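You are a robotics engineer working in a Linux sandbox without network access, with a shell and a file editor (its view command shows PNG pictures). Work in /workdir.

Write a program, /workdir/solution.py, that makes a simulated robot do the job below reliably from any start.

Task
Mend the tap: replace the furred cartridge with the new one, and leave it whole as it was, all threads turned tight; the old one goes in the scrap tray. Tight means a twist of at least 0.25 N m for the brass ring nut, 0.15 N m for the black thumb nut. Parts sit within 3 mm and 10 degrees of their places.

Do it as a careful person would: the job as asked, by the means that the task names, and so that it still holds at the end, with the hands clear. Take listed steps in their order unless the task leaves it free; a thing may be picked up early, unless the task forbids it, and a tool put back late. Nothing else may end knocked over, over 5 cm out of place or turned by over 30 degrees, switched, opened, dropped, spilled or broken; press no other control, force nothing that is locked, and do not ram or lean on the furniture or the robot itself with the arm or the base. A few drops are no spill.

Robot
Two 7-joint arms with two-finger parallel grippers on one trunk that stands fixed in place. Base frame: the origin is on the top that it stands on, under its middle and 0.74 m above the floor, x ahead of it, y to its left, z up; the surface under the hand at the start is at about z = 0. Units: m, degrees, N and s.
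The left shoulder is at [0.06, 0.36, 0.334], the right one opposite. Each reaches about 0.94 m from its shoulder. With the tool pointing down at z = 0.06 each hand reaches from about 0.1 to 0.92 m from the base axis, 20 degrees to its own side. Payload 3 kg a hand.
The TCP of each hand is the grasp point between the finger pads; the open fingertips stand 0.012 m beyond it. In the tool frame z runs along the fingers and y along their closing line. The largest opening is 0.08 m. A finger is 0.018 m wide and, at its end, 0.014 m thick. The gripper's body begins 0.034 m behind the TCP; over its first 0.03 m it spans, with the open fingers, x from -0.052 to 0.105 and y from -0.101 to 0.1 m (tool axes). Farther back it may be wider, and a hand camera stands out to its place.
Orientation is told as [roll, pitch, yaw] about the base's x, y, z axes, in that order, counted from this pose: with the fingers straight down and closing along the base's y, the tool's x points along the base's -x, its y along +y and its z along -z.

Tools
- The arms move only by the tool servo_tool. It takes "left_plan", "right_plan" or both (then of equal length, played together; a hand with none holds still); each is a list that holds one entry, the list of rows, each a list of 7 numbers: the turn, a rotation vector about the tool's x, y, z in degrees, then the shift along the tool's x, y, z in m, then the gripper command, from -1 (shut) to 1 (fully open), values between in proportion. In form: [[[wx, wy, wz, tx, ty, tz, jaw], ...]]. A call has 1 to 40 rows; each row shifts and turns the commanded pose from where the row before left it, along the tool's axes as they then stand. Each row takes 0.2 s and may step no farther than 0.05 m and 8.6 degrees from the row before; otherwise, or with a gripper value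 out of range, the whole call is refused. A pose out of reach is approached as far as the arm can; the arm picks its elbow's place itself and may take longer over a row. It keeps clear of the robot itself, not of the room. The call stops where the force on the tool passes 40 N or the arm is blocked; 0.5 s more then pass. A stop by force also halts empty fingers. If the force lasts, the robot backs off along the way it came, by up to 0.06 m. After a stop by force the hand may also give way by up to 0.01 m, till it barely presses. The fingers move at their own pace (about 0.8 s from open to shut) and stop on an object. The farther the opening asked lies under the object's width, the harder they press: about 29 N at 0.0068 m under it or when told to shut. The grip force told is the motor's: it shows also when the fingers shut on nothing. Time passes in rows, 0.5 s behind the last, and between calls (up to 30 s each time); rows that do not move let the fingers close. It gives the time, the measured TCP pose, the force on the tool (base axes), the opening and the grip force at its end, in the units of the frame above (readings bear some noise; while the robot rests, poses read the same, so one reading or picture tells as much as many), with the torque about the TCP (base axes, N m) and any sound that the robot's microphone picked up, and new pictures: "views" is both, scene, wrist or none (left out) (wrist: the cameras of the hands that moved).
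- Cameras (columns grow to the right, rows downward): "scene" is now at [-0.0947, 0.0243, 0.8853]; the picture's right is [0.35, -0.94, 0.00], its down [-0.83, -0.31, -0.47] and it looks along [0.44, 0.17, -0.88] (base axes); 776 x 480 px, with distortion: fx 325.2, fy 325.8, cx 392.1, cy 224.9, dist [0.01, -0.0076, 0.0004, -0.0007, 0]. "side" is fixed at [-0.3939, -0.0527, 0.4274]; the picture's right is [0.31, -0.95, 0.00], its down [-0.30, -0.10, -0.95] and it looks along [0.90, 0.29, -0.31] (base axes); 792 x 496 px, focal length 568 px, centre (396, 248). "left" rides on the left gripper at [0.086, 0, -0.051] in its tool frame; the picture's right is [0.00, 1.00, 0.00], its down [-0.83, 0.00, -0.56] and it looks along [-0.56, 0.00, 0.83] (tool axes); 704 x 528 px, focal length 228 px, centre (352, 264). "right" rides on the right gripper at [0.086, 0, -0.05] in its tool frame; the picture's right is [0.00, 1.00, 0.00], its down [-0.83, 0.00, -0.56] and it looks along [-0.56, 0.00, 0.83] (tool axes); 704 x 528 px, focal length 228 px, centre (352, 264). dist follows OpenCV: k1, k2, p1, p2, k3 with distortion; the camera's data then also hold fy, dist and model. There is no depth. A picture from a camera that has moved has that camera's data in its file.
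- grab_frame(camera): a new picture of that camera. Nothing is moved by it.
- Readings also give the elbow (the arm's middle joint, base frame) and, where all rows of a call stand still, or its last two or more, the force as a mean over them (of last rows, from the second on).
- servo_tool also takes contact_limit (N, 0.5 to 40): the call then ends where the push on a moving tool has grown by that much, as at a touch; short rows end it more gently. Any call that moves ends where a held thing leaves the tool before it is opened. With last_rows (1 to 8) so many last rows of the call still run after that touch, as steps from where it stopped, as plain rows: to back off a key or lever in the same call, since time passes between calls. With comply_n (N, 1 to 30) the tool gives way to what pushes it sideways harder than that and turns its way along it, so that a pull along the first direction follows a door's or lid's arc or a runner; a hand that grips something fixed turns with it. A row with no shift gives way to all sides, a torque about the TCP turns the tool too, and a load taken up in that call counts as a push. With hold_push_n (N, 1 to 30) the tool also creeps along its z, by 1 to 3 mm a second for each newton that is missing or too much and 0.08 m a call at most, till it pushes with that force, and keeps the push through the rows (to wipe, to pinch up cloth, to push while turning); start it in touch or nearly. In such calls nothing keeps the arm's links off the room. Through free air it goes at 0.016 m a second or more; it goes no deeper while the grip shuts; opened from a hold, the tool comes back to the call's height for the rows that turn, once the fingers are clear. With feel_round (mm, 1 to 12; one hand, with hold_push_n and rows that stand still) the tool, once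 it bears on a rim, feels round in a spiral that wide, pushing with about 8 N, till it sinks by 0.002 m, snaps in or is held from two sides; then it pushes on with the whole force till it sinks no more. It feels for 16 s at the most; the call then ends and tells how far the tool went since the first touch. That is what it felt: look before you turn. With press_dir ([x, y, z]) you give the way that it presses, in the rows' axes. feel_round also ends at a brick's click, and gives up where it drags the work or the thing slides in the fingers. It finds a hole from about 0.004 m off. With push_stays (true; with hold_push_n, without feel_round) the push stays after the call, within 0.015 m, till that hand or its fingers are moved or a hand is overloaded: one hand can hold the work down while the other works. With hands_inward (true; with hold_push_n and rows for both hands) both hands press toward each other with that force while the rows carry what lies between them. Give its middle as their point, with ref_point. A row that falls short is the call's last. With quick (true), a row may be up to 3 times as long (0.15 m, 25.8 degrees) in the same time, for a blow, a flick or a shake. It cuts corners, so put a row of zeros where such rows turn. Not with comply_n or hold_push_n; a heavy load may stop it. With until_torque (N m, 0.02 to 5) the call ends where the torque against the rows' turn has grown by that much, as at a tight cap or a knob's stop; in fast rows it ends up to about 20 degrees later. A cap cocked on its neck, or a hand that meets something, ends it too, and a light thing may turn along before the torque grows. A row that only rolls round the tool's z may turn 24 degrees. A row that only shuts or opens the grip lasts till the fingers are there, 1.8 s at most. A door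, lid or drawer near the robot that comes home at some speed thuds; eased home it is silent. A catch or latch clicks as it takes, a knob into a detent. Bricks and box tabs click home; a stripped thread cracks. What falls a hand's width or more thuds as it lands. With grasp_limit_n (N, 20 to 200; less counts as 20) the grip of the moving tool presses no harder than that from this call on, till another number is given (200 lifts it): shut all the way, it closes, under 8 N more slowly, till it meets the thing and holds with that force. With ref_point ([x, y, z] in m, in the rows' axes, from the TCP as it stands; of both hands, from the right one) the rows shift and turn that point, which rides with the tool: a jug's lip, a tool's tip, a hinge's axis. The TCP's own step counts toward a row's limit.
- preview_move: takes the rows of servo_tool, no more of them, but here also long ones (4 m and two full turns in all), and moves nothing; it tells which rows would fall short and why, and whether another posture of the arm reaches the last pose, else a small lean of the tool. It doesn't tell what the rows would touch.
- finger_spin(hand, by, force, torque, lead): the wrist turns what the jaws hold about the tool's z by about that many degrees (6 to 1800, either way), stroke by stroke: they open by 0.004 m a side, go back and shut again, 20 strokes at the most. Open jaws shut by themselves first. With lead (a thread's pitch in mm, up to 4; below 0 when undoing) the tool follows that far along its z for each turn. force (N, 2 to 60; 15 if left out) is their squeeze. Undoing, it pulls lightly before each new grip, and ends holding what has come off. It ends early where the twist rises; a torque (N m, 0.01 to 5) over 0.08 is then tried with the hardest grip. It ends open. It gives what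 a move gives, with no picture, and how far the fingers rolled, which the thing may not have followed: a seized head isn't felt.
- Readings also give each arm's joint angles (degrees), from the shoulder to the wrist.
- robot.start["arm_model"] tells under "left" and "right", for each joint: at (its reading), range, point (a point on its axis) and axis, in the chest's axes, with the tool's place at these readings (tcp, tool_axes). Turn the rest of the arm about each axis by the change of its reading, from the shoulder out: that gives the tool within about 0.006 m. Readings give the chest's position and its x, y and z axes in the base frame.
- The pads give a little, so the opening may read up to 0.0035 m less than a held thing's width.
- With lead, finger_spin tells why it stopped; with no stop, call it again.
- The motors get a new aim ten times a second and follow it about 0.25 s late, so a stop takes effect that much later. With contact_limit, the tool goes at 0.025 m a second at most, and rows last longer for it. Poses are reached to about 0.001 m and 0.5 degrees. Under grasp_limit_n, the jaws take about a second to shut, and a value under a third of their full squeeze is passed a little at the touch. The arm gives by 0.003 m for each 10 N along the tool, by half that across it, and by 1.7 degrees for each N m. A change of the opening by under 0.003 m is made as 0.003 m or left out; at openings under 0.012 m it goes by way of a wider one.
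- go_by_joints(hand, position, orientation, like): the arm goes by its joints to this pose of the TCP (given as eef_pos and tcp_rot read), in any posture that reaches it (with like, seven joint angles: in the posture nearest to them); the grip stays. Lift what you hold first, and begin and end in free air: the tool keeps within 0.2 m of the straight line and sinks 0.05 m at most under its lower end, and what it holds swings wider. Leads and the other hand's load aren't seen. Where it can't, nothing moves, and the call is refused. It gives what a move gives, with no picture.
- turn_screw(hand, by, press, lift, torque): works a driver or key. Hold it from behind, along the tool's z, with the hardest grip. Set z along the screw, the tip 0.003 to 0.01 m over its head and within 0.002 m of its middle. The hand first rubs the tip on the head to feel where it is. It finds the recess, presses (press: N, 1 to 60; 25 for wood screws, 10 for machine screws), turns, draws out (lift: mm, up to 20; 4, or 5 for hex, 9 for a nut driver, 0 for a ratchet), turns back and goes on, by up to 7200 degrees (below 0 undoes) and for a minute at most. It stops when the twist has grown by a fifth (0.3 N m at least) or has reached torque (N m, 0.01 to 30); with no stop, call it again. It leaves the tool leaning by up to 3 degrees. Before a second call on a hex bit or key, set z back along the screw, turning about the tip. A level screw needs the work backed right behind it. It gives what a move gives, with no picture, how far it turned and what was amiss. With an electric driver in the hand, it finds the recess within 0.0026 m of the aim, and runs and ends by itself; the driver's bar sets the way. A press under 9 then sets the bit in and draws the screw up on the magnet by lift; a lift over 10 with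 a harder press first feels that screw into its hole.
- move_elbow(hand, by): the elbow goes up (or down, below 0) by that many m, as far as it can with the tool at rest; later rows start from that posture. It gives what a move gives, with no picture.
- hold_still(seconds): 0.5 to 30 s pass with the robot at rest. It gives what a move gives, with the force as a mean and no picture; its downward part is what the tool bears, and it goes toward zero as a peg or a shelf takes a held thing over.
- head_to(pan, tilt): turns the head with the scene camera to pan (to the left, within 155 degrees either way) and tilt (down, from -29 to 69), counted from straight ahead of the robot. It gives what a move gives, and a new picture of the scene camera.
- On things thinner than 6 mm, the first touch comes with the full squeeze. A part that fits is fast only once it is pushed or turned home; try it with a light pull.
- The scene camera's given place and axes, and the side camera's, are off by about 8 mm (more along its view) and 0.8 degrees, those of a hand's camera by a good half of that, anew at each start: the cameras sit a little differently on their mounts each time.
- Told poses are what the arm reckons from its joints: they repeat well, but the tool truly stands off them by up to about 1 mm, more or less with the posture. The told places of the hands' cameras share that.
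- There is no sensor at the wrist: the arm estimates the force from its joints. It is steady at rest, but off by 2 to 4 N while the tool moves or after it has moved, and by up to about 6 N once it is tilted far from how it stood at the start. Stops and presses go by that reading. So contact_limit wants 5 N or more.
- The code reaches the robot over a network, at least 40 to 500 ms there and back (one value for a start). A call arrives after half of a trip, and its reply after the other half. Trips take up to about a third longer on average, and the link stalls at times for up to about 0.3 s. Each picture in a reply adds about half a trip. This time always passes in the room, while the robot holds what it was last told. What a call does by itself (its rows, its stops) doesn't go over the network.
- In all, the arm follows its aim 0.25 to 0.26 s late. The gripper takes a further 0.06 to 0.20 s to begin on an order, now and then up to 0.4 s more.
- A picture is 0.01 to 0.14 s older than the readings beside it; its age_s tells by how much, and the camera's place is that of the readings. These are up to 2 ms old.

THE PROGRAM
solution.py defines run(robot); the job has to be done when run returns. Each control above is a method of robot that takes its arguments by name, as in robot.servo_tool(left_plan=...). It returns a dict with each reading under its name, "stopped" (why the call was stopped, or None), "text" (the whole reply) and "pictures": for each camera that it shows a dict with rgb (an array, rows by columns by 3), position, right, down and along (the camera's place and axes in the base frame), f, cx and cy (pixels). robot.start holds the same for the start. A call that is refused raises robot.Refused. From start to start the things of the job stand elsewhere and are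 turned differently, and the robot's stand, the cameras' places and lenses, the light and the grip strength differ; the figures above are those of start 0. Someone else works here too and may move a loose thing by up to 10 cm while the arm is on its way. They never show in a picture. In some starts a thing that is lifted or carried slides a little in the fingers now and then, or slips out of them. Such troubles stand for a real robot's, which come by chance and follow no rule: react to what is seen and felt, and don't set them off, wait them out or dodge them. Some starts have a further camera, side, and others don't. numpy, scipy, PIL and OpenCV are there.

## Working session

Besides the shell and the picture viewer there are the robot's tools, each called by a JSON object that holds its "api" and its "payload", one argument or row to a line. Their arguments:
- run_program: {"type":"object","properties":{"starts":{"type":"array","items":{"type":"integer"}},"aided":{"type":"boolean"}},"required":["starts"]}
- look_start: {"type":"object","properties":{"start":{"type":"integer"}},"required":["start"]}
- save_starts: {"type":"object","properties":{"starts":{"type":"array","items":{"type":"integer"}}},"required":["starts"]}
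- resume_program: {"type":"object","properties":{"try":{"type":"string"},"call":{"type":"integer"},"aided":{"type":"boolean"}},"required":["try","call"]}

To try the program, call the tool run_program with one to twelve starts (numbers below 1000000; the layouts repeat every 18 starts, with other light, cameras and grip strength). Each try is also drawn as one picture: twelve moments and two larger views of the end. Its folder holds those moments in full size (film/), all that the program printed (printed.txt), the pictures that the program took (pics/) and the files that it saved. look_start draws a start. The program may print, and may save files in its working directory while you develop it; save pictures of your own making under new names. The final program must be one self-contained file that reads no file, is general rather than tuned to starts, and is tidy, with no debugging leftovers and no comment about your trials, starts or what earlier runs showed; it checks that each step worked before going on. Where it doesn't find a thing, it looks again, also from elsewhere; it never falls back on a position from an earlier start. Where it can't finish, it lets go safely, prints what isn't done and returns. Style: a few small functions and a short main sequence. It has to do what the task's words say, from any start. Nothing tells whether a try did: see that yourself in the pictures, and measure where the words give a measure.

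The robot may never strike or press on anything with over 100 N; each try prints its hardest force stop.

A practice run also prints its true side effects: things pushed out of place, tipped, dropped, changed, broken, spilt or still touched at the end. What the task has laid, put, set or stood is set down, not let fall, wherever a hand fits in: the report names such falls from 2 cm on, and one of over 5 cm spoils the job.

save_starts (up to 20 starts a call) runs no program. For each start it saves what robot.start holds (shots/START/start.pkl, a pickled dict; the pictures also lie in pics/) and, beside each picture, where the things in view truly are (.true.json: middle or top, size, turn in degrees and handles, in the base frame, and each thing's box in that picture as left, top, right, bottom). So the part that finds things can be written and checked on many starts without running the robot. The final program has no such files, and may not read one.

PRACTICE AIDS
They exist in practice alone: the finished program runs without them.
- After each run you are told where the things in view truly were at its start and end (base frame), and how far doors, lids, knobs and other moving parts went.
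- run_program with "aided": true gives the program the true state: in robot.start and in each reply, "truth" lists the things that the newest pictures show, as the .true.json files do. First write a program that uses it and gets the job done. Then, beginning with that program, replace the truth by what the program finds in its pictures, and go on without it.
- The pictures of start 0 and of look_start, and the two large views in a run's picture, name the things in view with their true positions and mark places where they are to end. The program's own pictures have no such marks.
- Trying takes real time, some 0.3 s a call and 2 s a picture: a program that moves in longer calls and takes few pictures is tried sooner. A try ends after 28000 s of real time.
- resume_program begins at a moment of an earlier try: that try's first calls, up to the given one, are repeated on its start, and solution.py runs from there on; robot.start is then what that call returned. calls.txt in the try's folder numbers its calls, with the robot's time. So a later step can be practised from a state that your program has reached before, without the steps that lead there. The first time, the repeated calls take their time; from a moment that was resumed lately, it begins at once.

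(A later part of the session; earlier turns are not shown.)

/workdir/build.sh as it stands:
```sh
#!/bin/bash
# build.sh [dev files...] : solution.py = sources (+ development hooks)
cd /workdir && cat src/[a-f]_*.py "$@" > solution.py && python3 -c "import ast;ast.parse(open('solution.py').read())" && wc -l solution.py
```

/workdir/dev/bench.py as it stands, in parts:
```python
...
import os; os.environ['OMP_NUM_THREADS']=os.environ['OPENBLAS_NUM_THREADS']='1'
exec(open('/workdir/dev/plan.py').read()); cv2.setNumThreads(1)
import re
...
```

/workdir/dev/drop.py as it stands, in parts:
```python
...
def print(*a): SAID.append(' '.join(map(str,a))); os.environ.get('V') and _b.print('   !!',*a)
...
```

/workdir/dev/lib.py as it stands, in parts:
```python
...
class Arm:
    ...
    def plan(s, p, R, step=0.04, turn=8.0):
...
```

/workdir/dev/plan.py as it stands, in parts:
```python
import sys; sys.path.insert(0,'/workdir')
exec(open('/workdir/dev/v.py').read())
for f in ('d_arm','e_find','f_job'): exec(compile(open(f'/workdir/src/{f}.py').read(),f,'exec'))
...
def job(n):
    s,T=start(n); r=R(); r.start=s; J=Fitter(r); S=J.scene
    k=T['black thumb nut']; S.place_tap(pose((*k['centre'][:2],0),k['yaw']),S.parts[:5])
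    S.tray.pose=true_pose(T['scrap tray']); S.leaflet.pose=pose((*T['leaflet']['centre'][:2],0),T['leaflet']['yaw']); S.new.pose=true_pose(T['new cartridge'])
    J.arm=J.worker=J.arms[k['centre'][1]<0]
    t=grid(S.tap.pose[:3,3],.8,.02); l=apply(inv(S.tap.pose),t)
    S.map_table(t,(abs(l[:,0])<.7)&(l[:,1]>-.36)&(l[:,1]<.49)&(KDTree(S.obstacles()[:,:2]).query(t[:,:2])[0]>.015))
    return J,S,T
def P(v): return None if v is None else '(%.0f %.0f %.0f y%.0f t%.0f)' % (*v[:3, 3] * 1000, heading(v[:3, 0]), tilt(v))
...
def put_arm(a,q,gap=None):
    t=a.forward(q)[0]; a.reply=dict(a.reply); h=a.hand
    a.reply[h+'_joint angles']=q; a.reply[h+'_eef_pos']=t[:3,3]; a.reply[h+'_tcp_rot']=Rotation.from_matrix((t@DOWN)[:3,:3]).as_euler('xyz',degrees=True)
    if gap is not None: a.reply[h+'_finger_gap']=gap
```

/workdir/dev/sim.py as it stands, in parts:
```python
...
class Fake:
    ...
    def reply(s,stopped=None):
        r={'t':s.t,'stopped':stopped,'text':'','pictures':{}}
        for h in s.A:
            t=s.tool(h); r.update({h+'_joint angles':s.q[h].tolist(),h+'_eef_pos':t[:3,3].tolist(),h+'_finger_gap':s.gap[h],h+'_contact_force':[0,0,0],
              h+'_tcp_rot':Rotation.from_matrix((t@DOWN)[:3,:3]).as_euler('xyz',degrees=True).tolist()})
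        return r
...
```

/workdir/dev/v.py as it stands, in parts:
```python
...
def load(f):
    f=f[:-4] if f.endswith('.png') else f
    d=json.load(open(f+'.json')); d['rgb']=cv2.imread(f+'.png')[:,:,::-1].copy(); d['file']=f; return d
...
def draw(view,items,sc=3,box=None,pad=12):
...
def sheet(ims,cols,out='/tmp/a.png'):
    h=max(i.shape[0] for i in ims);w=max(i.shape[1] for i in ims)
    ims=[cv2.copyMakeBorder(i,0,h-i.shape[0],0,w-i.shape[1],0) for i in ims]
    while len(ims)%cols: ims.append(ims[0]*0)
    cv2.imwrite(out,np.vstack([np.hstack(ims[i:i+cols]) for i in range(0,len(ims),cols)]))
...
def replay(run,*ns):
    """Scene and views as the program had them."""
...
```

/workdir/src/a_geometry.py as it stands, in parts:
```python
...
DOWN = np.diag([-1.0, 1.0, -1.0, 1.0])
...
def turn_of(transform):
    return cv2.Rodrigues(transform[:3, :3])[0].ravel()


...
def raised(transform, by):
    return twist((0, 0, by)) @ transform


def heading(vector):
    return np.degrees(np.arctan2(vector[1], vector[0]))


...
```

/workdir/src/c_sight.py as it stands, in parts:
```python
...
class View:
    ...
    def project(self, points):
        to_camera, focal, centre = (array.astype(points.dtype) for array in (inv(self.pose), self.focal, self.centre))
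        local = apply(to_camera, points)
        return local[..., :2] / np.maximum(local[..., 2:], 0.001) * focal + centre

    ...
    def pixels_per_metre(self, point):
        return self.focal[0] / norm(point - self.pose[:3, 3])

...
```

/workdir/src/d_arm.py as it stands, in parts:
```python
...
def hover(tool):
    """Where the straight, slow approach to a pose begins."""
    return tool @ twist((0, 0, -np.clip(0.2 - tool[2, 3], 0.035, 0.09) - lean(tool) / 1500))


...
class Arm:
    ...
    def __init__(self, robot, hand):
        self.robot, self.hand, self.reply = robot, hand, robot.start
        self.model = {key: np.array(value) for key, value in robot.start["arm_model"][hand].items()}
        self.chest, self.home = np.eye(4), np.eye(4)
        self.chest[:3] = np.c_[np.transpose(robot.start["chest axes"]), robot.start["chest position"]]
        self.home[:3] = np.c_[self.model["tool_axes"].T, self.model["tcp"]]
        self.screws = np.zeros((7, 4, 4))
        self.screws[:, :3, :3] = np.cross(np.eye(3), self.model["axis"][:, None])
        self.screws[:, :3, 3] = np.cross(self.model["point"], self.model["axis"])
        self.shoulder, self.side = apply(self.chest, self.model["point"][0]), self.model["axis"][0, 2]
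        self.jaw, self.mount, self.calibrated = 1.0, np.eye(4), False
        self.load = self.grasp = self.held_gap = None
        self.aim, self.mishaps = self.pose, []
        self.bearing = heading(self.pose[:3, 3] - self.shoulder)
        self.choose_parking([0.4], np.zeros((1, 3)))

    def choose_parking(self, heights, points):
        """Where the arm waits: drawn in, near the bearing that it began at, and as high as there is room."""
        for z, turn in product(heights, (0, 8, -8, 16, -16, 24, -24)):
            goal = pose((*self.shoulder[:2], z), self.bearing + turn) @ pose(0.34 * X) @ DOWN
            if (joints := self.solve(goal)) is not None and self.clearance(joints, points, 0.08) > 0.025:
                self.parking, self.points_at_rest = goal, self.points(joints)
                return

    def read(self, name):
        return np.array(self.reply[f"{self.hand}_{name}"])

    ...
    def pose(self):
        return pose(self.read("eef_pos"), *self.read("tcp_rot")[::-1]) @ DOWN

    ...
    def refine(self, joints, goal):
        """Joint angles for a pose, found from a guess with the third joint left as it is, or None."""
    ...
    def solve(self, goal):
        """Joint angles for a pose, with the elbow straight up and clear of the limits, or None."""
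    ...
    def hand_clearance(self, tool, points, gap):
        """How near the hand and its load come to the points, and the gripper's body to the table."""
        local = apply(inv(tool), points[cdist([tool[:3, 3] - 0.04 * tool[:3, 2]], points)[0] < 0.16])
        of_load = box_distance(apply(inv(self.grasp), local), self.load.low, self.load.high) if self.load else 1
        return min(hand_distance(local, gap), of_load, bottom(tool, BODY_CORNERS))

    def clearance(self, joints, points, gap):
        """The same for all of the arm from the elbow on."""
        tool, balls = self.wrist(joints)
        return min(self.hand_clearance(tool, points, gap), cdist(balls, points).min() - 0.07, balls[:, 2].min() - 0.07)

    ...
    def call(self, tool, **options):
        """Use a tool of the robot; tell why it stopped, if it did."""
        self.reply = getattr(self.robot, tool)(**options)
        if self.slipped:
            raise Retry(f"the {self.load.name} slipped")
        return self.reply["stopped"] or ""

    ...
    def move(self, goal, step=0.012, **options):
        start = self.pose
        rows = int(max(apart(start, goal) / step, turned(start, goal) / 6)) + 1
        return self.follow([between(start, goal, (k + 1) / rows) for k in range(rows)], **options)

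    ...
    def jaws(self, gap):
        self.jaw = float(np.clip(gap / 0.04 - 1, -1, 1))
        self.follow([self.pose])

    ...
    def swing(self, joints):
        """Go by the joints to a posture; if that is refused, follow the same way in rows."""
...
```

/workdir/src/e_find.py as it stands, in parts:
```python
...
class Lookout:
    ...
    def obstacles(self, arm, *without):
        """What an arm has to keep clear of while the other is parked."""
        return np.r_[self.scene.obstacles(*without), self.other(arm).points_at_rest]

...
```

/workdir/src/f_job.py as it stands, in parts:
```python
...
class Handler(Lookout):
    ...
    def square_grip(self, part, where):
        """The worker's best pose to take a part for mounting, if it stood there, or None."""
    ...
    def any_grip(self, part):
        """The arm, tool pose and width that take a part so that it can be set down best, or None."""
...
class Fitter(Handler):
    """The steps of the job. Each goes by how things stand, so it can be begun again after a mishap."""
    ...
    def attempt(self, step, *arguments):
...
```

View /workdir/runs/021_start139/film.png

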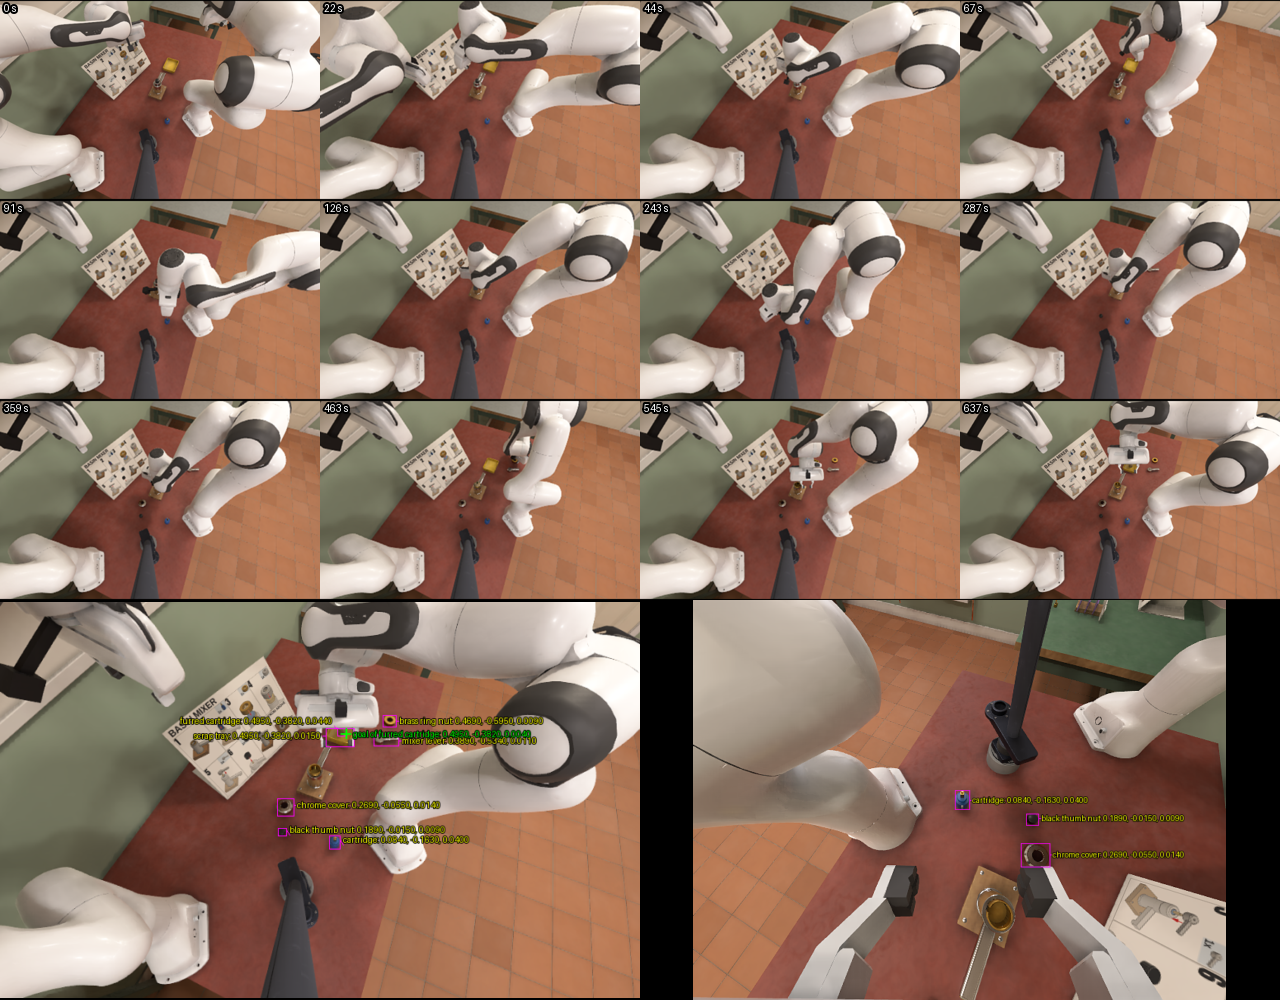

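```bash
cd /workdir; cat > /tmp/k5.py <<'EOF'
exec(open('/workdir/dev/plan.py').read())
for n in range(18):
    J,S,T=job(n)
    for a in J.arms:
        a.choose_parking((0.62,0.56,0.5),S.obstacles()); put_arm(a,a.solve(a.parking))
    for p in S.parts[:5]: p.pose=None
    g=J.square_grip(S.new,S.new.pose)
    r=[round(float(norm(S.new.pose[:2,3]-a.shoulder[:2])),2) for a in J.arms]
    if g is not None: print(n,J.worker.hand,P(S.new.pose),r,'square',J.worker.solve(g).round())
    else:
        g=J.any_grip(S.new); print(n,J.worker.hand,P(S.new.pose),r,g and (g[0].hand,P(g[1]),g[0].solve(g[1]).round()))
EOF
time python3 /tmp/k5.py; grep -h "any_grip new" runs/0*/log.txt | grep "= " | awk '{print $4,$5,$6,$7,$9,$10,$11,$12,$13,$14,$15}' | sort | uniq | awk '!s[substr($2,1,14)]++' | head -20
```

```text
0 left (408 371 0 y160 t0) [0.35, 0.81] square [  -2.    7.    0.  164.    0.    9. -112.]
1 left (424 402 0 y69 t0) [0.37, 0.84] square [ -7.   9.   0. 161.   0.  10.  62.]
2 left (473 271 0 y94 t0) [0.42, 0.75] square [  12.   14.    0.  151.   -0.   15. -164.]
3 right (423 -128 0 y-19 t0) [0.61, 0.43] square [ 33.  15.   0. 150.   0.  15. -38.]
4 left (352 144 0 y32 t0) [0.36, 0.58] square [  36.    9.    0.  162.   -0.   10. -112.]
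5 left (203 254 0 y-47 t0) [0.18, 0.63] ('left', '(203 254 64 y133 t135)', array([ 40.,   7.,   0., 164.,  -6.,  54.,  -1.]))
6 right (165 -72 0 y124 t0) [0.44, 0.31] square [ 70.   3.   0. 171.  -0.   5. -54.]
7 left (304 491 0 y7 t0) [0.28, 0.89] ('left', '(304 491 64 y-173 t160)', array([-27.,   3.,   0., 165., -13.,  32.,  -8.]))
8 right (265 -91 0 y12 t0) [0.49, 0.34] ('right', '(265 -91 64 y-78 t170)', array([ 52.,   6.,   0., 161., -23.,  20., -28.]))
9 left (469 340 0 y40 t0) [0.41, 0.81] square [  3.  13.   0. 154.  -0.  14.  43.]
10 right (221 -265 0 y-53 t0) [0.65, 0.19] ('right', '(221 -265 64 y-143 t150)', array([ 32.,  -2.,   0., 173.,  -4.,  39.,  -1.]))
11 left (510 408 0 y29 t0) [0.45, 0.89] square [ -6.  17.   0. 146.  -0.  17.  23.]
12 left (434 149 0 y-156 t0) [0.43, 0.63] ('left', '(434 149 64 y114 t170)', array([ 30.,  16.,   0., 144., -12.,  28., -25.]))
13 right (83 -162 0 y69 t0) [0.52, 0.2] ('right', '(83 -162 64 y159 t125)', array([ 49.,   7.,   0., 173.,  70.,  55.,   0.]))
14 left (448 387 0 y-95 t0) [0.39, 0.84] square [ -4.  11.   0. 157.  -0.  12.  -9.]
15 right (150 -80 0 y14 t0) [0.45, 0.29] ('right', '(150 -80 64 y-166 t165)', array([ 72.,   3.,   0., 166.,  35.,  23.,  25.]))
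16 left (340 377 0 y54 t0) [0.28, 0.79] ('left', '(340 377 64 y144 t160)', array([ -1.,   3.,   0., 165., -24.,  31., -14.]))
17 left (559 326 0 y173 t0) [0.5, 0.85] square [  4.  22.   0. 137.  -0.  22. -93.]
new cartridge@(149.1 -79.9 0.0 t0) [right (149.1 -79.9 60.0 y14 t165)
new cartridge@(202.3 254.0 0.0 t0) [left (202.3 254.0 60.0 y131 t135)
new cartridge@(220.9 -264.4 0.0 t0) [right (220.9 -264.4 64.0 y-144 t150)
new cartridge@(264.0 -91.2 0.0 t0) [right (264.0 -91.2 64.0 y-78 t170)
new cartridge@(304.4 492.1 0.0 t0) [left (304.4 492.1 64.0 y-174 t160)
new cartridge@(339.0 377.1 0.0 t0) [left (339.0 377.1 60.0 y141 t165)
new cartridge@(408.4 371.4 0.0 t0) [left (408.4 371.4 64.0 y75 t180)
new cartridge@(433.3 149.8 0.0 t0) [left (433.3 149.8 64.0 y114 t170)
new cartridge@(434.1 447.4 0.0 t0) [left (434.1 447.4 64.0 y32 t180)
new cartridge@(435.0 446.8 0.0 t0) [left (435.0 446.8 64.0 y34 t180)
new cartridge@(509.7 408.1 0.0 t0) [left (509.7 408.1 64.0 y-155 t180)
new cartridge@(82.1 -162.2 0.0 t0) [right (82.1 -162.2 64.0 y159 t125)
real	0m32.999s
user	0m32.729s
sys	0m0.268s
```

```bash
cd /workdir; cat > dev/probe.py <<'EOF'


def run(robot):
    J = Fitter(robot); S = J.scene
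    J.attempt(J.survey)
    L, R = J.arms
    shown = []
    def preview(arm, poses):
        steps = [inv(a) @ b for a, b in zip([arm.pose] + poses, poses)]
        rows = [[*np.degrees(turn_of(s)).tolist(), *s[:3, 3].tolist(), arm.jaw] for s in steps]
        try:
            r = robot.preview_move(**{arm.hand + "_plan": [rows]})
        except robot.Refused as e:
            return "REFUSED " + str(e)
        if not shown:
            shown.append(1); _b.print(list(r)); _b.print(r["text"])
        return r["text"].replace("\n", " | ")
    at = S.new.pose[:3, 3] + 0.064 * Z
    for arm in (R, L):
        J.use(arm); arm.jaws(0.031)
        for k in range(4):
            yaw = heading(S.new.pose[:3, 0]) + 90 * k
            stage = pose((0.24, -0.02, 0.3) if arm is L else (0.36, -0.16, 0.32), yaw) @ DOWN
            try: J.go(stage)
            except Retry as e:
                _b.print("no stage", arm.hand, yaw, e); continue
            for pitch in range(-60, 61, 10):
                goal = pose(at, yaw, pitch) @ DOWN
                q = arm.solve(goal)
                pts = J.obstacles(arm, S.new)
                mine = None if q is None else (q.round().astype(int).tolist(), round(arm.clearance(q, pts, 0.031), 3), round(arm.hand_clearance(goal, pts, 0.031), 3))
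                _b.print(arm.hand, "yaw %.0f pitch %d" % (yaw, pitch), mine, "::", preview(arm, [hover(goal), goal])[:420], flush=True)
    # keep-out map for the left hand, straight down
    J.use(L)
    for yaw in (0, 90):
        try: J.go(pose((0.24, -0.02, 0.3), yaw + 180 * (yaw == 0) * 0) @ DOWN)
        except Retry as e: _b.print(e)
        for x, y in product((0.0, 0.05, 0.1, 0.15, 0.2), (0.2, 0.15, 0.1, 0.05, 0, -0.05, -0.1, -0.15, -0.2, -0.25, -0.3)):
            goal = pose((x, y, 0.06), yaw) @ DOWN; q = L.solve(goal); pts = J.obstacles(L, S.new)
            mine = None if q is None else (round(L.clearance(q, pts, 0.031), 3), round(L.hand_clearance(goal, pts, 0.031), 3))
            _b.print("map", yaw, x, y, mine, "::", preview(L, [raised(goal, 0.1), goal])[:330], flush=True)
    # a run-away elbow, and the way back
    J.use(R)
    over = pose((0.33, -0.19, 0.27), 43) @ DOWN
    J.go(over)
    q = R.refine(np.array([-33, -63, 86, 166, 79, 64, 110.0]), over)
    _b.print("runaway", q)
    try:
        R.swing(q); _b.print(R.read("joint angles"))
        R.move(raised(R.pose, 0.03)); _b.print("up", R.pose[:3, 3], R.read("joint angles"))
        R.call("move_elbow", hand="right", by=0.3); _b.print("elbow", R.pose[:3, 3], R.read("joint angles"), R.reply["stopped"], R.reply["t"])
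    except (Retry, robot.Refused) as e:
        _b.print("trouble", e)
EOF
./build.sh dev/hook.py dev/probe.py
```

```text
1537 solution.py
```

{"api": "run_program", "payload": {
  "starts": [13],
  "aided": true
}}

```text
start 13: the program crashed; ended at 188 s after 251 calls; force stops 0; side effects: none; picture: runs/024_start13/film.png
truly, at the start (base frame, m): cartridge middle [0.084, -0.163, 0.04], turned 69.0 degrees; mixer lever middle [0.34, -0.212, 0.139], turned -45.0 degrees; chrome cover middle [0.318, -0.191, 0.112], turned -45.0 degrees; black thumb nut middle [0.318, -0.191, 0.158], turned -45.0 degrees; mixer scrap top [0.495, -0.382, 0.004], turned -45.0 degrees; leaflet middle [0.566, -0.01, 0.133], turned -61.0 degrees; scrap tray middle [0.495, -0.382, 0.015], turned -45.0 degrees
truly, at the end (base frame, m): cartridge middle [0.084, -0.163, 0.04], turned 69.0 degrees; mixer lever middle [0.34, -0.212, 0.139], turned -45.0 degrees; chrome cover middle [0.318, -0.191, 0.112], turned -45.0 degrees; black thumb nut middle [0.318, -0.191, 0.158], turned -45.0 degrees; mixer scrap top [0.495, -0.382, 0.004], turned -45.0 degrees; leaflet middle [0.566, -0.01, 0.133], turned -61.0 degrees; scrap tray middle [0.495, -0.382, 0.015], turned -45.0 degrees
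0 0.2 0.2 None :: left hand would fall short: row 1, 2 (row 1: joint 2, 4 at its end (1 is at the shoulder); short by 0.048 m and 16.0 degrees; another posture of the arm reaches the last pose)
map 90 0.2 0.15 None :: left hand would fall short: row 2 (row 2: joint 2, 4 at its end (1 is at the shoulder); short by 0.1 m and 0.0 degrees; another posture of the arm reaches the last pose)
map 90 0.2 0.1 None :: every row is in reach
map 90 0.2 0.05 None :: every row is in reach
map 90 0.2 0 None :: every row is in reach
map 90 0.2 -0.05 (np.float64(0.007), np.float64(0.007)) :: every row is in reach
map 90 0.2 -0.1 (np.float64(0.017), np.float64(0.017)) :: left hand would fall short: row 1, 2 (row 1: the arm would meet the robot's body; short by 0.01 m and 5.0 degrees; another posture of the arm reaches the last pose)
map 90 0.2 -0.15 (np.float64(0.0), np.float64(0.0)) :: left hand would fall short: row 1, 2 (row 1: the arm would meet the robot's body; short by 0.024 m and 11.0 degrees; another posture of the arm reaches the last pose)
map 90 0.2 -0.2 (np.float64(-0.013), np.float64(0.0)) :: left hand would fall short: row 1, 2 (row 1: the arm would meet the other arm; short by 0.042 m and 16.0 degrees; another posture of the arm reaches the last pose)
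map 90 0.2 -0.25 (np.float64(-0.034), np.float64(0.005)) :: left hand would fall short: row 1, 2 (row 1: the arm would meet the other arm; short by 0.072 m and 24.0 degrees; no clear posture reaches the last pose from here; it does with the tool turned by [-11.0, -11.0, 0.0] degrees about the base axes)
map 90 0.2 -0.3 (np.float64(-0.024), np.float64(0.0)) :: left hand would fall short: row 1, 2 (row 1: the arm would meet the other arm; short by 0.105 m and 30.0 degrees; no clear posture reaches the last pose from here)
runaway None
Traceback (most recent call last):
  File "solution.py", line 1533, in run
    R.swing(q); _b.print(R.read("joint angles"))
    ~~~~~~~^^^
  File "solution.py", line 811, in swing
    tool = self.forward(joints)[0]
           ~~~~~~~~~~~~^^^^^^^^
  File "solution.py", line 653, in forward
    angles = np.radians(joints - self.model["at"])[:, None, None]
                        ~~~~~~~^~~~~~~~~~~~~~~~~~
TypeError: unsupported operand type(s) for -: 'NoneType' and 'float'
```

```bash
cd /workdir; f=$(ls -d runs/024*)/printed.txt; wc $f; head -c 7000 $f
```

```text
  209  8026 42657 runs/024_start13/printed.txt
['stopped', 'text', 'right hand would fall short', 'truth', 'pictures']
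right hand would fall short: row 1, 2 (row 1: joint 2, 4 at its end (1 is at the shoulder); short by 0.281 m and 44.0 degrees; no clear posture reaches the last pose from here)
right yaw 66 pitch -60 None :: right hand would fall short: row 1, 2 (row 1: joint 2, 4 at its end (1 is at the shoulder); short by 0.281 m and 44.0 degrees; no clear posture reaches the last pose from here)
right yaw 66 pitch -50 None :: right hand would fall short: row 1, 2 (row 1: joint 2, 4 at its end (1 is at the shoulder); short by 0.258 m and 34.0 degrees; no clear posture reaches the last pose from here)
right yaw 66 pitch -40 None :: right hand would fall short: row 1, 2 (row 1: joint 2, 4 at its end (1 is at the shoulder); short by 0.236 m and 26.0 degrees; no clear posture reaches the last pose from here)
right yaw 66 pitch -30 None :: right hand would fall short: row 1, 2 (row 1: joint 2, 4 at its end (1 is at the shoulder); short by 0.213 m and 19.0 degrees; no clear posture reaches the last pose from here; it does with the tool turned by [-27.0, -8.0, -11.0] degrees about the base axes)
right yaw 66 pitch -20 None :: right hand would fall short: row 1, 2 (row 1: joint 2, 4 at its end (1 is at the shoulder); short by 0.189 m and 12.0 degrees; no clear posture reaches the last pose from here; it does with the tool turned by [-27.0, -10.0, -7.0] degrees about the base axes)
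right yaw 66 pitch -10 None :: right hand would fall short: row 1, 2 (row 1: joint 2, 4 at its end (1 is at the shoulder); short by 0.161 m and 5.0 degrees; no clear posture reaches the last pose from here; it does with the tool turned by [-14.0, -5.0, -2.0] degrees about the base axes)
right yaw 66 pitch 0 None :: right hand would fall short: row 1, 2 (row 1: joint 2, 4 at its end (1 is at the shoulder); short by 0.124 m and 0.0 degrees; no clear posture reaches the last pose from here; it does with the tool turned by [-6.0, -14.0, 0.0] degrees about the base axes)
right yaw 66 pitch 10 None :: right hand would fall short: row 2 (row 2: joint 2, 4 at its end (1 is at the shoulder); short by 0.097 m and 0.0 degrees; another posture of the arm reaches the last pose)
right yaw 66 pitch 20 None :: every row is in reach
right yaw 66 pitch 30 ([80, -1, 0, 171, 11, 40, 4], np.float64(0.005), np.float64(0.005)) :: every row is in reach
right yaw 66 pitch 40 ([78, 5, 0, 164, 10, 50, 3], np.float64(-0.006), np.float64(0.0)) :: every row is in reach
right yaw 66 pitch 50 ([77, 12, 0, 158, 9, 61, 2], np.float64(-0.017), np.float64(0.0)) :: every row is in reach
right yaw 66 pitch 60 ([76, 19, 0, 151, 9, 70, 2], np.float64(-0.021), np.float64(0.0)) :: every row is in reach
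right yaw 156 pitch -60 ([45, 10, 0, 171, 69, 59, -182], np.float64(-0.007), np.float64(-0.007)) :: right hand would fall short: row 2 (row 2: the arm would meet the robot's body; short by 0.093 m and 0.0 degrees; no clear posture reaches the last pose from here; it does with the tool turned by [-7.0, 3.0, 13.0] degrees about the base axes)
right yaw 156 pitch -50 None :: right hand would fall short: row 2 (row 2: the arm would meet the robot's body; short by 0.099 m and 0.0 degrees; no clear posture reaches the last pose from here; it does with the tool turned by [-9.0, 4.0, 12.0] degrees about the base axes)
right yaw 156 pitch -40 None :: right hand would fall short: row 2 (row 2: joint 2, 4 at its end (1 is at the shoulder); short by 0.113 m and 0.0 degrees; no clear posture reaches the last pose from here; it does with the tool turned by [-10.0, 5.0, 10.0] degrees about the base axes)
right yaw 156 pitch -30 None :: right hand would fall short: row 1, 2 (row 1: joint 2, 4 at its end (1 is at the shoulder); short by 0.047 m and 5.0 degrees; no clear posture reaches the last pose from here; it does with the tool turned by [-13.0, -6.0, 5.0] degrees about the base axes)
right yaw 156 pitch -20 None :: right hand would fall short: row 1, 2 (row 1: joint 2, 4 at its end (1 is at the shoulder); short by 0.077 m and 5.0 degrees; no clear posture reaches the last pose from here; it does with the tool turned by [-13.0, -6.0, 4.0] degrees about the base axes)
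right yaw 156 pitch -10 None :: right hand would fall short: row 1, 2 (row 1: joint 2, 4 at its end (1 is at the shoulder); short by 0.1 m and 3.0 degrees; no clear posture reaches the last pose from here; it does with the tool turned by [-6.0, -14.0, 0.0] degrees about the base axes)
right yaw 156 pitch 0 None :: right hand would fall short: row 1, 2 (row 1: joint 2, 4 at its end (1 is at the shoulder); short by 0.122 m and 0.0 degrees; no clear posture reaches the last pose from here; it does with the tool turned by [-6.0, -14.0, 0.0] degrees about the base axes)
right yaw 156 pitch 10 None :: right hand would fall short: row 1, 2 (row 1: joint 2, 4 at its end (1 is at the shoulder); short by 0.132 m and 4.0 degrees; another posture of the arm reaches the last pose)
right yaw 156 pitch 20 None :: right hand would fall short: row 1, 2 (row 1: joint 2, 4 at its end (1 is at the shoulder); short by 0.144 m and 9.0 degrees; another posture of the arm reaches the last pose)
right yaw 156 pitch 30 None :: right hand would fall short: row 1, 2 (row 1: the arm would meet the robot's body; short by 0.121 m and 9.0 degrees; another posture of the arm reaches the last pose)
right yaw 156 pitch 40 ([101, 1, 0, 172, -49, 45, -8], np.float64(-0.007), np.float64(0.0)) :: right hand would fall short: row 1, 2 (row 1: the arm would meet the robot's body; short by 0.025 m and 3.0 degrees; another posture of the arm reaches the last pose)
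right yaw 156 pitch 50 ([108, 7, 0, 167, -45, 54, -6], np.float64(-0.011), np.float64(0.0)) :: right hand would fall short: row 1, 2 (row 1: the arm would meet the robot's body; short by 0.063 m and 8.0 degrees; another posture of the arm reaches the last pose)
right yaw 156 pitch 60 ([113, 14, 0, 162, -42, 63, -3], np.float64(-0.013), np.float64(0.0)) :: right hand would fall short: row 1, 2 (row 1: the arm would meet the robot's body; short by 0.095 m and 14.0 degrees; another posture of the arm reaches the last pose)
no stage right 246.29655572560145 there is no free way for the hand
right yaw 336 pitch -60 ([113, 14, 0, 162, -42, 63, -183], np.float64(-0.013), np.float64(-0.007)) :: right hand would fall short: row 1, 2 (row 1: the arm would meet the robot's body; short by 0.071 m and 10.0 degrees; another posture of the arm reaches the last pose)
right yaw 336 pitch -50 ([108, 7, 0, 167, -45, 54, -186], np.float64(-0.011), np.float64(0.0)) :: right hand would fall short: row 1, 2 (row 1: the arm would meet the robot's body; short by 0.039 m and 5.0 degrees; another posture of the arm reaches the last pose)
right yaw 336 pitch -40 ([101, 1, 0, 172, -49, 45, -188], np.float64(-0.007), np.float64(0.0)) :: every row is in reach
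right yaw 336 pitch -30 None :: right hand would fall short: row 1 (row 1: joint 2, 4 at it
```

```bash
cd /workdir; f=$(ls -d runs/024*)/printed.txt; sed -E 's/np.float64\(([^)]*)\)/\1/g; s/(right|left) hand would fall short: //; s/ at its end \(1 is at the shoulder\)/ end/; s/the arm would meet the //; s/every row is in reach/OK/; s/; short by ([0-9.]*) m and [0-9.]* degrees/ \1/; s/; no clear posture.*//; s/; another posture.*/ ALT/; s/row 1, 2 \(row 1:/R1/; s/row 2 \(row 2:/R2/; s/row 1 \(row 1:/R1only/; s/robot.s body/BODY/; s/, /,/g' $f > /tmp/p.txt; grep -E "^(left|right) yaw|^no stage" /tmp/p.txt | grep -E "^left|^no|OK" | cut -c1-110; python3 - <<'EOF'
import re
rows={}
for l in open('/tmp/p.txt'):
    if l.startswith('map'):
        a,b=l.split('::'); w=a.split(); mine=w[4]
        k='OK' if 'OK' in b else 'body' if 'BODY' in b else 'arm' if 'other arm' in b else 'jnt' if 'joint' in b else b[:8]
        m='  --' if mine=='None' else '%4d'%(1000*float(mine.strip('()').split(',')[0]))
        rows.setdefault((w[1],w[2]),[]).append('%4s%s%s'%(k,'1' if 'R1' in b else ' ',m))
print('y       0.2 .. -0.3')
for k,v in rows.items(): print(k,'|'.join(v))
EOF
```

```text
right yaw 66 pitch 20 None :: OK
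right yaw 66 pitch 30 ([80,-1,0,171,11,40,4],0.005,0.005) :: OK
right yaw 66 pitch 40 ([78,5,0,164,10,50,3],-0.006,0.0) :: OK
right yaw 66 pitch 50 ([77,12,0,158,9,61,2],-0.017,0.0) :: OK
right yaw 66 pitch 60 ([76,19,0,151,9,70,2],-0.021,0.0) :: OK
no stage right 246.29655572560145 there is no free way for the hand
right yaw 336 pitch -40 ([101,1,0,172,-49,45,-188],-0.007,0.0) :: OK
no stage left 66.29655572560145 there is no free way for the hand
left yaw 156 pitch -60 ([73,44,0,101,41,85,-154],-0.007,-0.007) :: R2 BODY 0.092
left yaw 156 pitch -50 ([75,39,0,107,39,75,-153],0.001,0.001) :: R2 BODY 0.098
left yaw 156 pitch -40 ([78,34,0,113,36,64,-151],0.001,0.001) :: R2 BODY 0.094
left yaw 156 pitch -30 ([81,30,0,118,32,53,-147],-0.012,0.0) :: R2 BODY 0.076
left yaw 156 pitch -20 ([84,27,0,124,26,42,-141],-0.027,0.0) :: R1 other arm 0.052
left yaw 156 pitch -10 ([86,25,0,128,17,32,-132],-0.034,0.0) :: R1 other arm 0.053
left yaw 156 pitch 0 ([87,24,0,132,0,24,-116],-0.018,0.0) :: R1 other arm 0.044
left yaw 156 pitch 10 ([87,24,0,134,-27,20,-92],-0.001,0.0) :: OK
left yaw 156 pitch 20 ([87,24,0,133,-52,23,-68],0.0,0.0) :: R1 BODY 0.067 ALT
left yaw 156 pitch 30 ([90,24,0,131,-69,29,-50],-0.011,0.0) :: R1 BODY 0.068
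left yaw 156 pitch 40 ([94,25,0,131,-80,38,-38],-0.029,0.0) :: R1 BODY 0.08
left yaw 156 pitch 50 ([98,27,0,130,-86,48,-30],-0.053,0.0) :: R1 BODY 0.125 ALT
left yaw 156 pitch 60 ([102,30,0,129,-89,58,-24],-0.051,0.0) :: R1 BODY 0.159
left yaw 246 pitch -60 ([81,25,0,139,140,47,-168],-0.021,-0.007) :: OK
left yaw 246 pitch -50 ([85,24,0,135,137,33,-161],-0.017,0.0) :: OK
left yaw 246 pitch -40 ([88,24,0,132,128,21,-150],-0.006,0.0) :: OK
left yaw 246 pitch -30 ([92,25,0,130,109,11,-128],-0.02,0.005) :: OK
left yaw 246 pitch -20 ([94,25,0,134,71,7,-90],-0.043,0.007) :: OK
left yaw 246 pitch -10 ([89,23,0,137,21,11,-45],-0.02,0.007) :: OK
left yaw 246 pitch 0 ([87,24,0,132,0,24,-26],-0.018,0.007) :: OK
left yaw 246 pitch 10 ([88,26,0,125,-7,38,-20],-0.05,0.008) :: R1 other arm 0.056
left yaw 246 pitch 20 ([90,30,0,118,-10,51,-16],-0.049,0.016) :: R1 other arm 0.095
left yaw 246 pitch 30 ([91,35,0,109,-12,65,-15],-0.059,0.01) :: R1 other arm 0.129
left yaw 246 pitch 40 ([92,40,0,100,-14,78,-14],-0.066,0.007) :: R1 other arm 0.16
left yaw 246 pitch 50 ([94,47,0,90,-15,91,-14],-0.063,0.006) :: R1 other arm 0.189
left yaw 246 pitch 60 ([95,55,0,79,-17,104,-14],-0.065,0.0) :: R1 other arm 0.217
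left yaw 336 pitch -60 None :: R1 BODY 0.16
left yaw 336 pitch -50 None :: R1 BODY 0.129 ALT
left yaw 336 pitch -40 None :: R1 BODY 0.082
left yaw 336 pitch -30 None :: R1 BODY 0.07
left yaw 336 pitch -20 None :: R1 BODY 0.067 ALT
left yaw 336 pitch -10 ([87,24,0,134,-27,20,88],-0.001,0.0) :: OK
left yaw 336 pitch 0 ([87,24,0,132,0,24,64],-0.018,0.0) :: R2 BODY 0.041
left yaw 336 pitch 10 ([86,25,0,128,17,32,48],-0.034,0.0) :: R1 other arm 0.07
left yaw 336 pitch 20 ([84,27,0,124,26,42,39],-0.027,0.0) :: R2 BODY 0.063
left yaw 336 pitch 30 ([81,30,0,118,32,53,33],-0.012,0.0) :: R2 BODY 0.079
left yaw 336 pitch 40 ([78,34,0,113,36,64,29],0.001,0.001) :: R2 BODY 0.097
left yaw 336 pitch 50 ([75,39,0,107,39,75,27],0.001,0.001) :: R2 BODY 0.101
left yaw 336 pitch 60 ([73,44,0,101,41,85,26],-0.007,0.001) :: R2 BODY 0.097
y       0.2 .. -0.3
('0', '0.0')  jnt1  --| jnt1  --|body1  --|body1 -57|body1 -54|body1 -63|body1 -63|body1 -46| arm1 -45| arm1 -55| arm1 -56
('0', '0.05')  jnt1  --| jnt1  --|  OK   --|  OK  -42|body1 -42|body  -42|body1 -33|body  -27| arm1 -54| arm1 -46| arm1 -63
('0', '0.1')  jnt1  --| jnt1  --|  OK   --|  OK    0|body    0|  OK    0|  OK    0|  OK   -6| arm1 -47| arm1 -39| arm1 -63
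('0', '0.15')  jnt1  --| jnt1  --|  OK   --|  OK    0|  OK    0|  OK    0|  OK   15|  OK    2| arm1 -34| arm1 -48| arm1 -52
('0', '0.2') body1  --| jnt   --|  OK   20|  OK    4|  OK    4|  OK    4|  OK   16|  OK   31|  OK  -13|body  -34| arm1 -24
('90', '0.0')  jnt1  --| jnt1  --| jnt1  --|body1 -57|body1 -54|body1 -63|body1 -63|body1 -47|body1 -45|body1 -55| jnt1 -56
('90', '0.05')  jnt1  --| jnt1  --| jnt1  --|body1 -42|body1 -42|body1 -42|body1 -33|body1 -27|body1 -54| arm1 -46| jnt1 -63
('90', '0.1')  jnt1  --| jnt1  --| jnt   --|body1   0|body1   0|body1   0|body1   0|body1  -6|body1 -47| arm1 -39| jnt1 -63
('90', '0.15')  jnt1  --| jnt1  --|  OK   --|body    0|body1   0|body1   0|body1  15|body1   2|body1 -34| arm1 -48| arm1 -52
('90', '0.2')  jnt1  --| jnt   --|  OK   --|  OK   --|  OK   --|  OK    7|body1  17|body1   0| arm1 -13| arm1 -34| arm1 -24
```

```bash
cd /workdir; cat dev/v.py | head -60; ls runs/021_start139/v*.png | tail -3
```

```text
"""Offline helpers on top of the production modules."""
import sys,glob,json,pickle,time,os
for f in ('a_geometry','b_things','c_sight'): exec(compile(open(f'/workdir/src/{f}.py').read(),f,'exec'))
NAMES={'cartridge':'new cartridge'}
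CENTRE={'new cartridge':(0,-.0015,0),'furred cartridge':(0,-.0015,0),'mixer lever':(.0305,0,0)}
def true_pose(t):
    n=NAMES.get(t['name'],t['name']); return pose((*t['centre'][:2],max(0,t['foot_top_z'][0])),t['yaw'])@twist(-np.array(CENTRE.get(n,(0,0,0))))
def load(f):
    f=f[:-4] if f.endswith('.png') else f
    d=json.load(open(f+'.json')); d['rgb']=cv2.imread(f+'.png')[:,:,::-1].copy(); d['file']=f; return d
def start(n):
    s=pickle.load(open(f'/workdir/shots/{n}/start.pkl','rb')); T={}
    for c in s['pictures']:
        for t in json.load(open(f'/workdir/shots/{n}/pics/000_{c}.true.json'))['things']: T[NAMES.get(t['name'],t['name'])]=t
    T['scrap tray']=dict(T['mixer scrap'],name='scrap tray',centre=T['mixer scrap']['top'],foot_top_z=[0,.03]); return s,T
def err(a,b):
    d=inv(b)@a; return (np.r_[a[:3,3]-b[:3,3]]*1000).round(1).tolist(), np.degrees(turn_of(d)).round(1).tolist()
def draw(view,items,sc=3,box=None,pad=12):
    im=cv2.resize((np.exp(view.shades)-12).clip(0,255).astype(np.uint8)[:,:,::-1],None,fx=sc,fy=sc,interpolation=cv2.INTER_CUBIC); allp=[]
    for k,(thing,T) in enumerate(items):
        uv=view.project(view.outline(thing,T)[0]); allp.append(uv)
        for u in uv: cv2.circle(im,tuple(np.round(((u+0.5)*sc-0.5)*16).astype(int)),13,[(0,255,0),(255,255,0),(0,255,255)][k%3],-1,cv2.LINE_AA,4)
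    if box is None:
        uv=np.concatenate(allp); box=[*np.maximum(uv.min(0)-pad,0),*(uv.max(0)+pad)] if len(uv) else (0,0,50,50)
    x0,y0,x1,y1=[int(v*sc) for v in box]
    return im[y0:y1,x0:x1]
def sheet(ims,cols,out='/tmp/a.png'):
    h=max(i.shape[0] for i in ims);w=max(i.shape[1] for i in ims)
    ims=[cv2.copyMakeBorder(i,0,h-i.shape[0],0,w-i.shape[1],0) for i in ims]
    while len(ims)%cols: ims.append(ims[0]*0)
    cv2.imwrite(out,np.vstack([np.hstack(ims[i:i+cols]) for i in range(0,len(ims),cols)]))
SH=[np.array([.06,.36,.334]),np.array([.06,-.36,.334])]
def hand_view(d,mount,S=None,load=None):
    return View(d,S.things if S else [],mount,[(None,gripper(d['gap']),np.array(d['tool']))])
def show(m): return (m[:3,3]*1000).round(1).tolist(), np.degrees(turn_of(m)).round(2).tolist()
def replay(run,*ns):
    """Scene and views as the program had them."""
    S=Scene(SH); vs=[]
    for n in ns:
        d=load(f'/workdir/runs/{run}/v{n:03d}')
        if not vs:
            for t,p in zip([t for t in S.things if len(d['scene'])==len(S.things) or t is not S.wall],d['scene']): t.pose=None if p is None else np.array(p)
        v=hand_view(d,np.array(d['mount']),S); v.d=d; vs.append(v)
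        if d['load']: p=[p for p in S.parts if p.name==d['load']][0]; v.screens.append((p,p.solids,np.array(d['tool'])@np.array(d['grasp'])))
    return S,vs
def P(v): return None if v is None else '(%.1f %.1f %.1f y%.0f t%.0f)' % (*v[:3, 3] * 1000, heading(v[:3, 0]), tilt(v))
runs/021_start139/v043.png
runs/021_start139/v044.png
runs/021_start139/v045.png
```

```bash
cd /workdir; cat > /tmp/k6.py <<'EOF'
exec(open('/workdir/dev/v.py').read())
c=[]
for run in ('021_start139','021_start132','021_start134','021_start133','021_start135','021_start137','021_start138','021_start136'):
    for f in sorted(glob.glob(f'/workdir/runs/{run}/v*.json')):
        d=json.load(open(f)); p=np.array(d['position']); a=np.array(d['along']); t=np.array([0,0,.08])-p
        if t@a/norm(t)>0.72 and int(f[-8:-5])>6: c.append((norm(t),run,int(f[-8:-5]),p.round(2)))
c.sort(key=lambda x:x[0]); pick=[]
for x in c:
    if all(norm(x[3]-y[3])>0.13 for y in pick): pick.append(x)
ims=[]
for _,run,n,p in pick[:6]:
    S,vs=replay(run,n); v=vs[0]; v.things=[]; v.screens=[]
    m=S.things[-3]; u=v.project(np.array([[0,0,.09]]))[0]; r=0.17*v.pixels_per_metre(np.array([0,0,.09]))
    im=draw(v,[(m,m.pose)],sc=3,box=(max(0,u[0]-r),max(0,u[1]-r),u[0]+r,u[1]+r)); ims.append(cv2.resize(im,(500,int(500*im.shape[0]/im.shape[1])))); print(run,n,p)
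sheet(ims,3)
EOF
python3 /tmp/k6.py
```

```text
021_start132 17 [ 0.2  -0.15  0.2 ]
021_start139 20 [0.27 0.01 0.16]
021_start135 32 [0.21 0.15 0.21]
021_start139 17 [ 0.16 -0.24  0.36]
021_start136 16 [ 0.3  -0.18  0.36]
021_start132 25 [ 0.38 -0.25  0.25]
```

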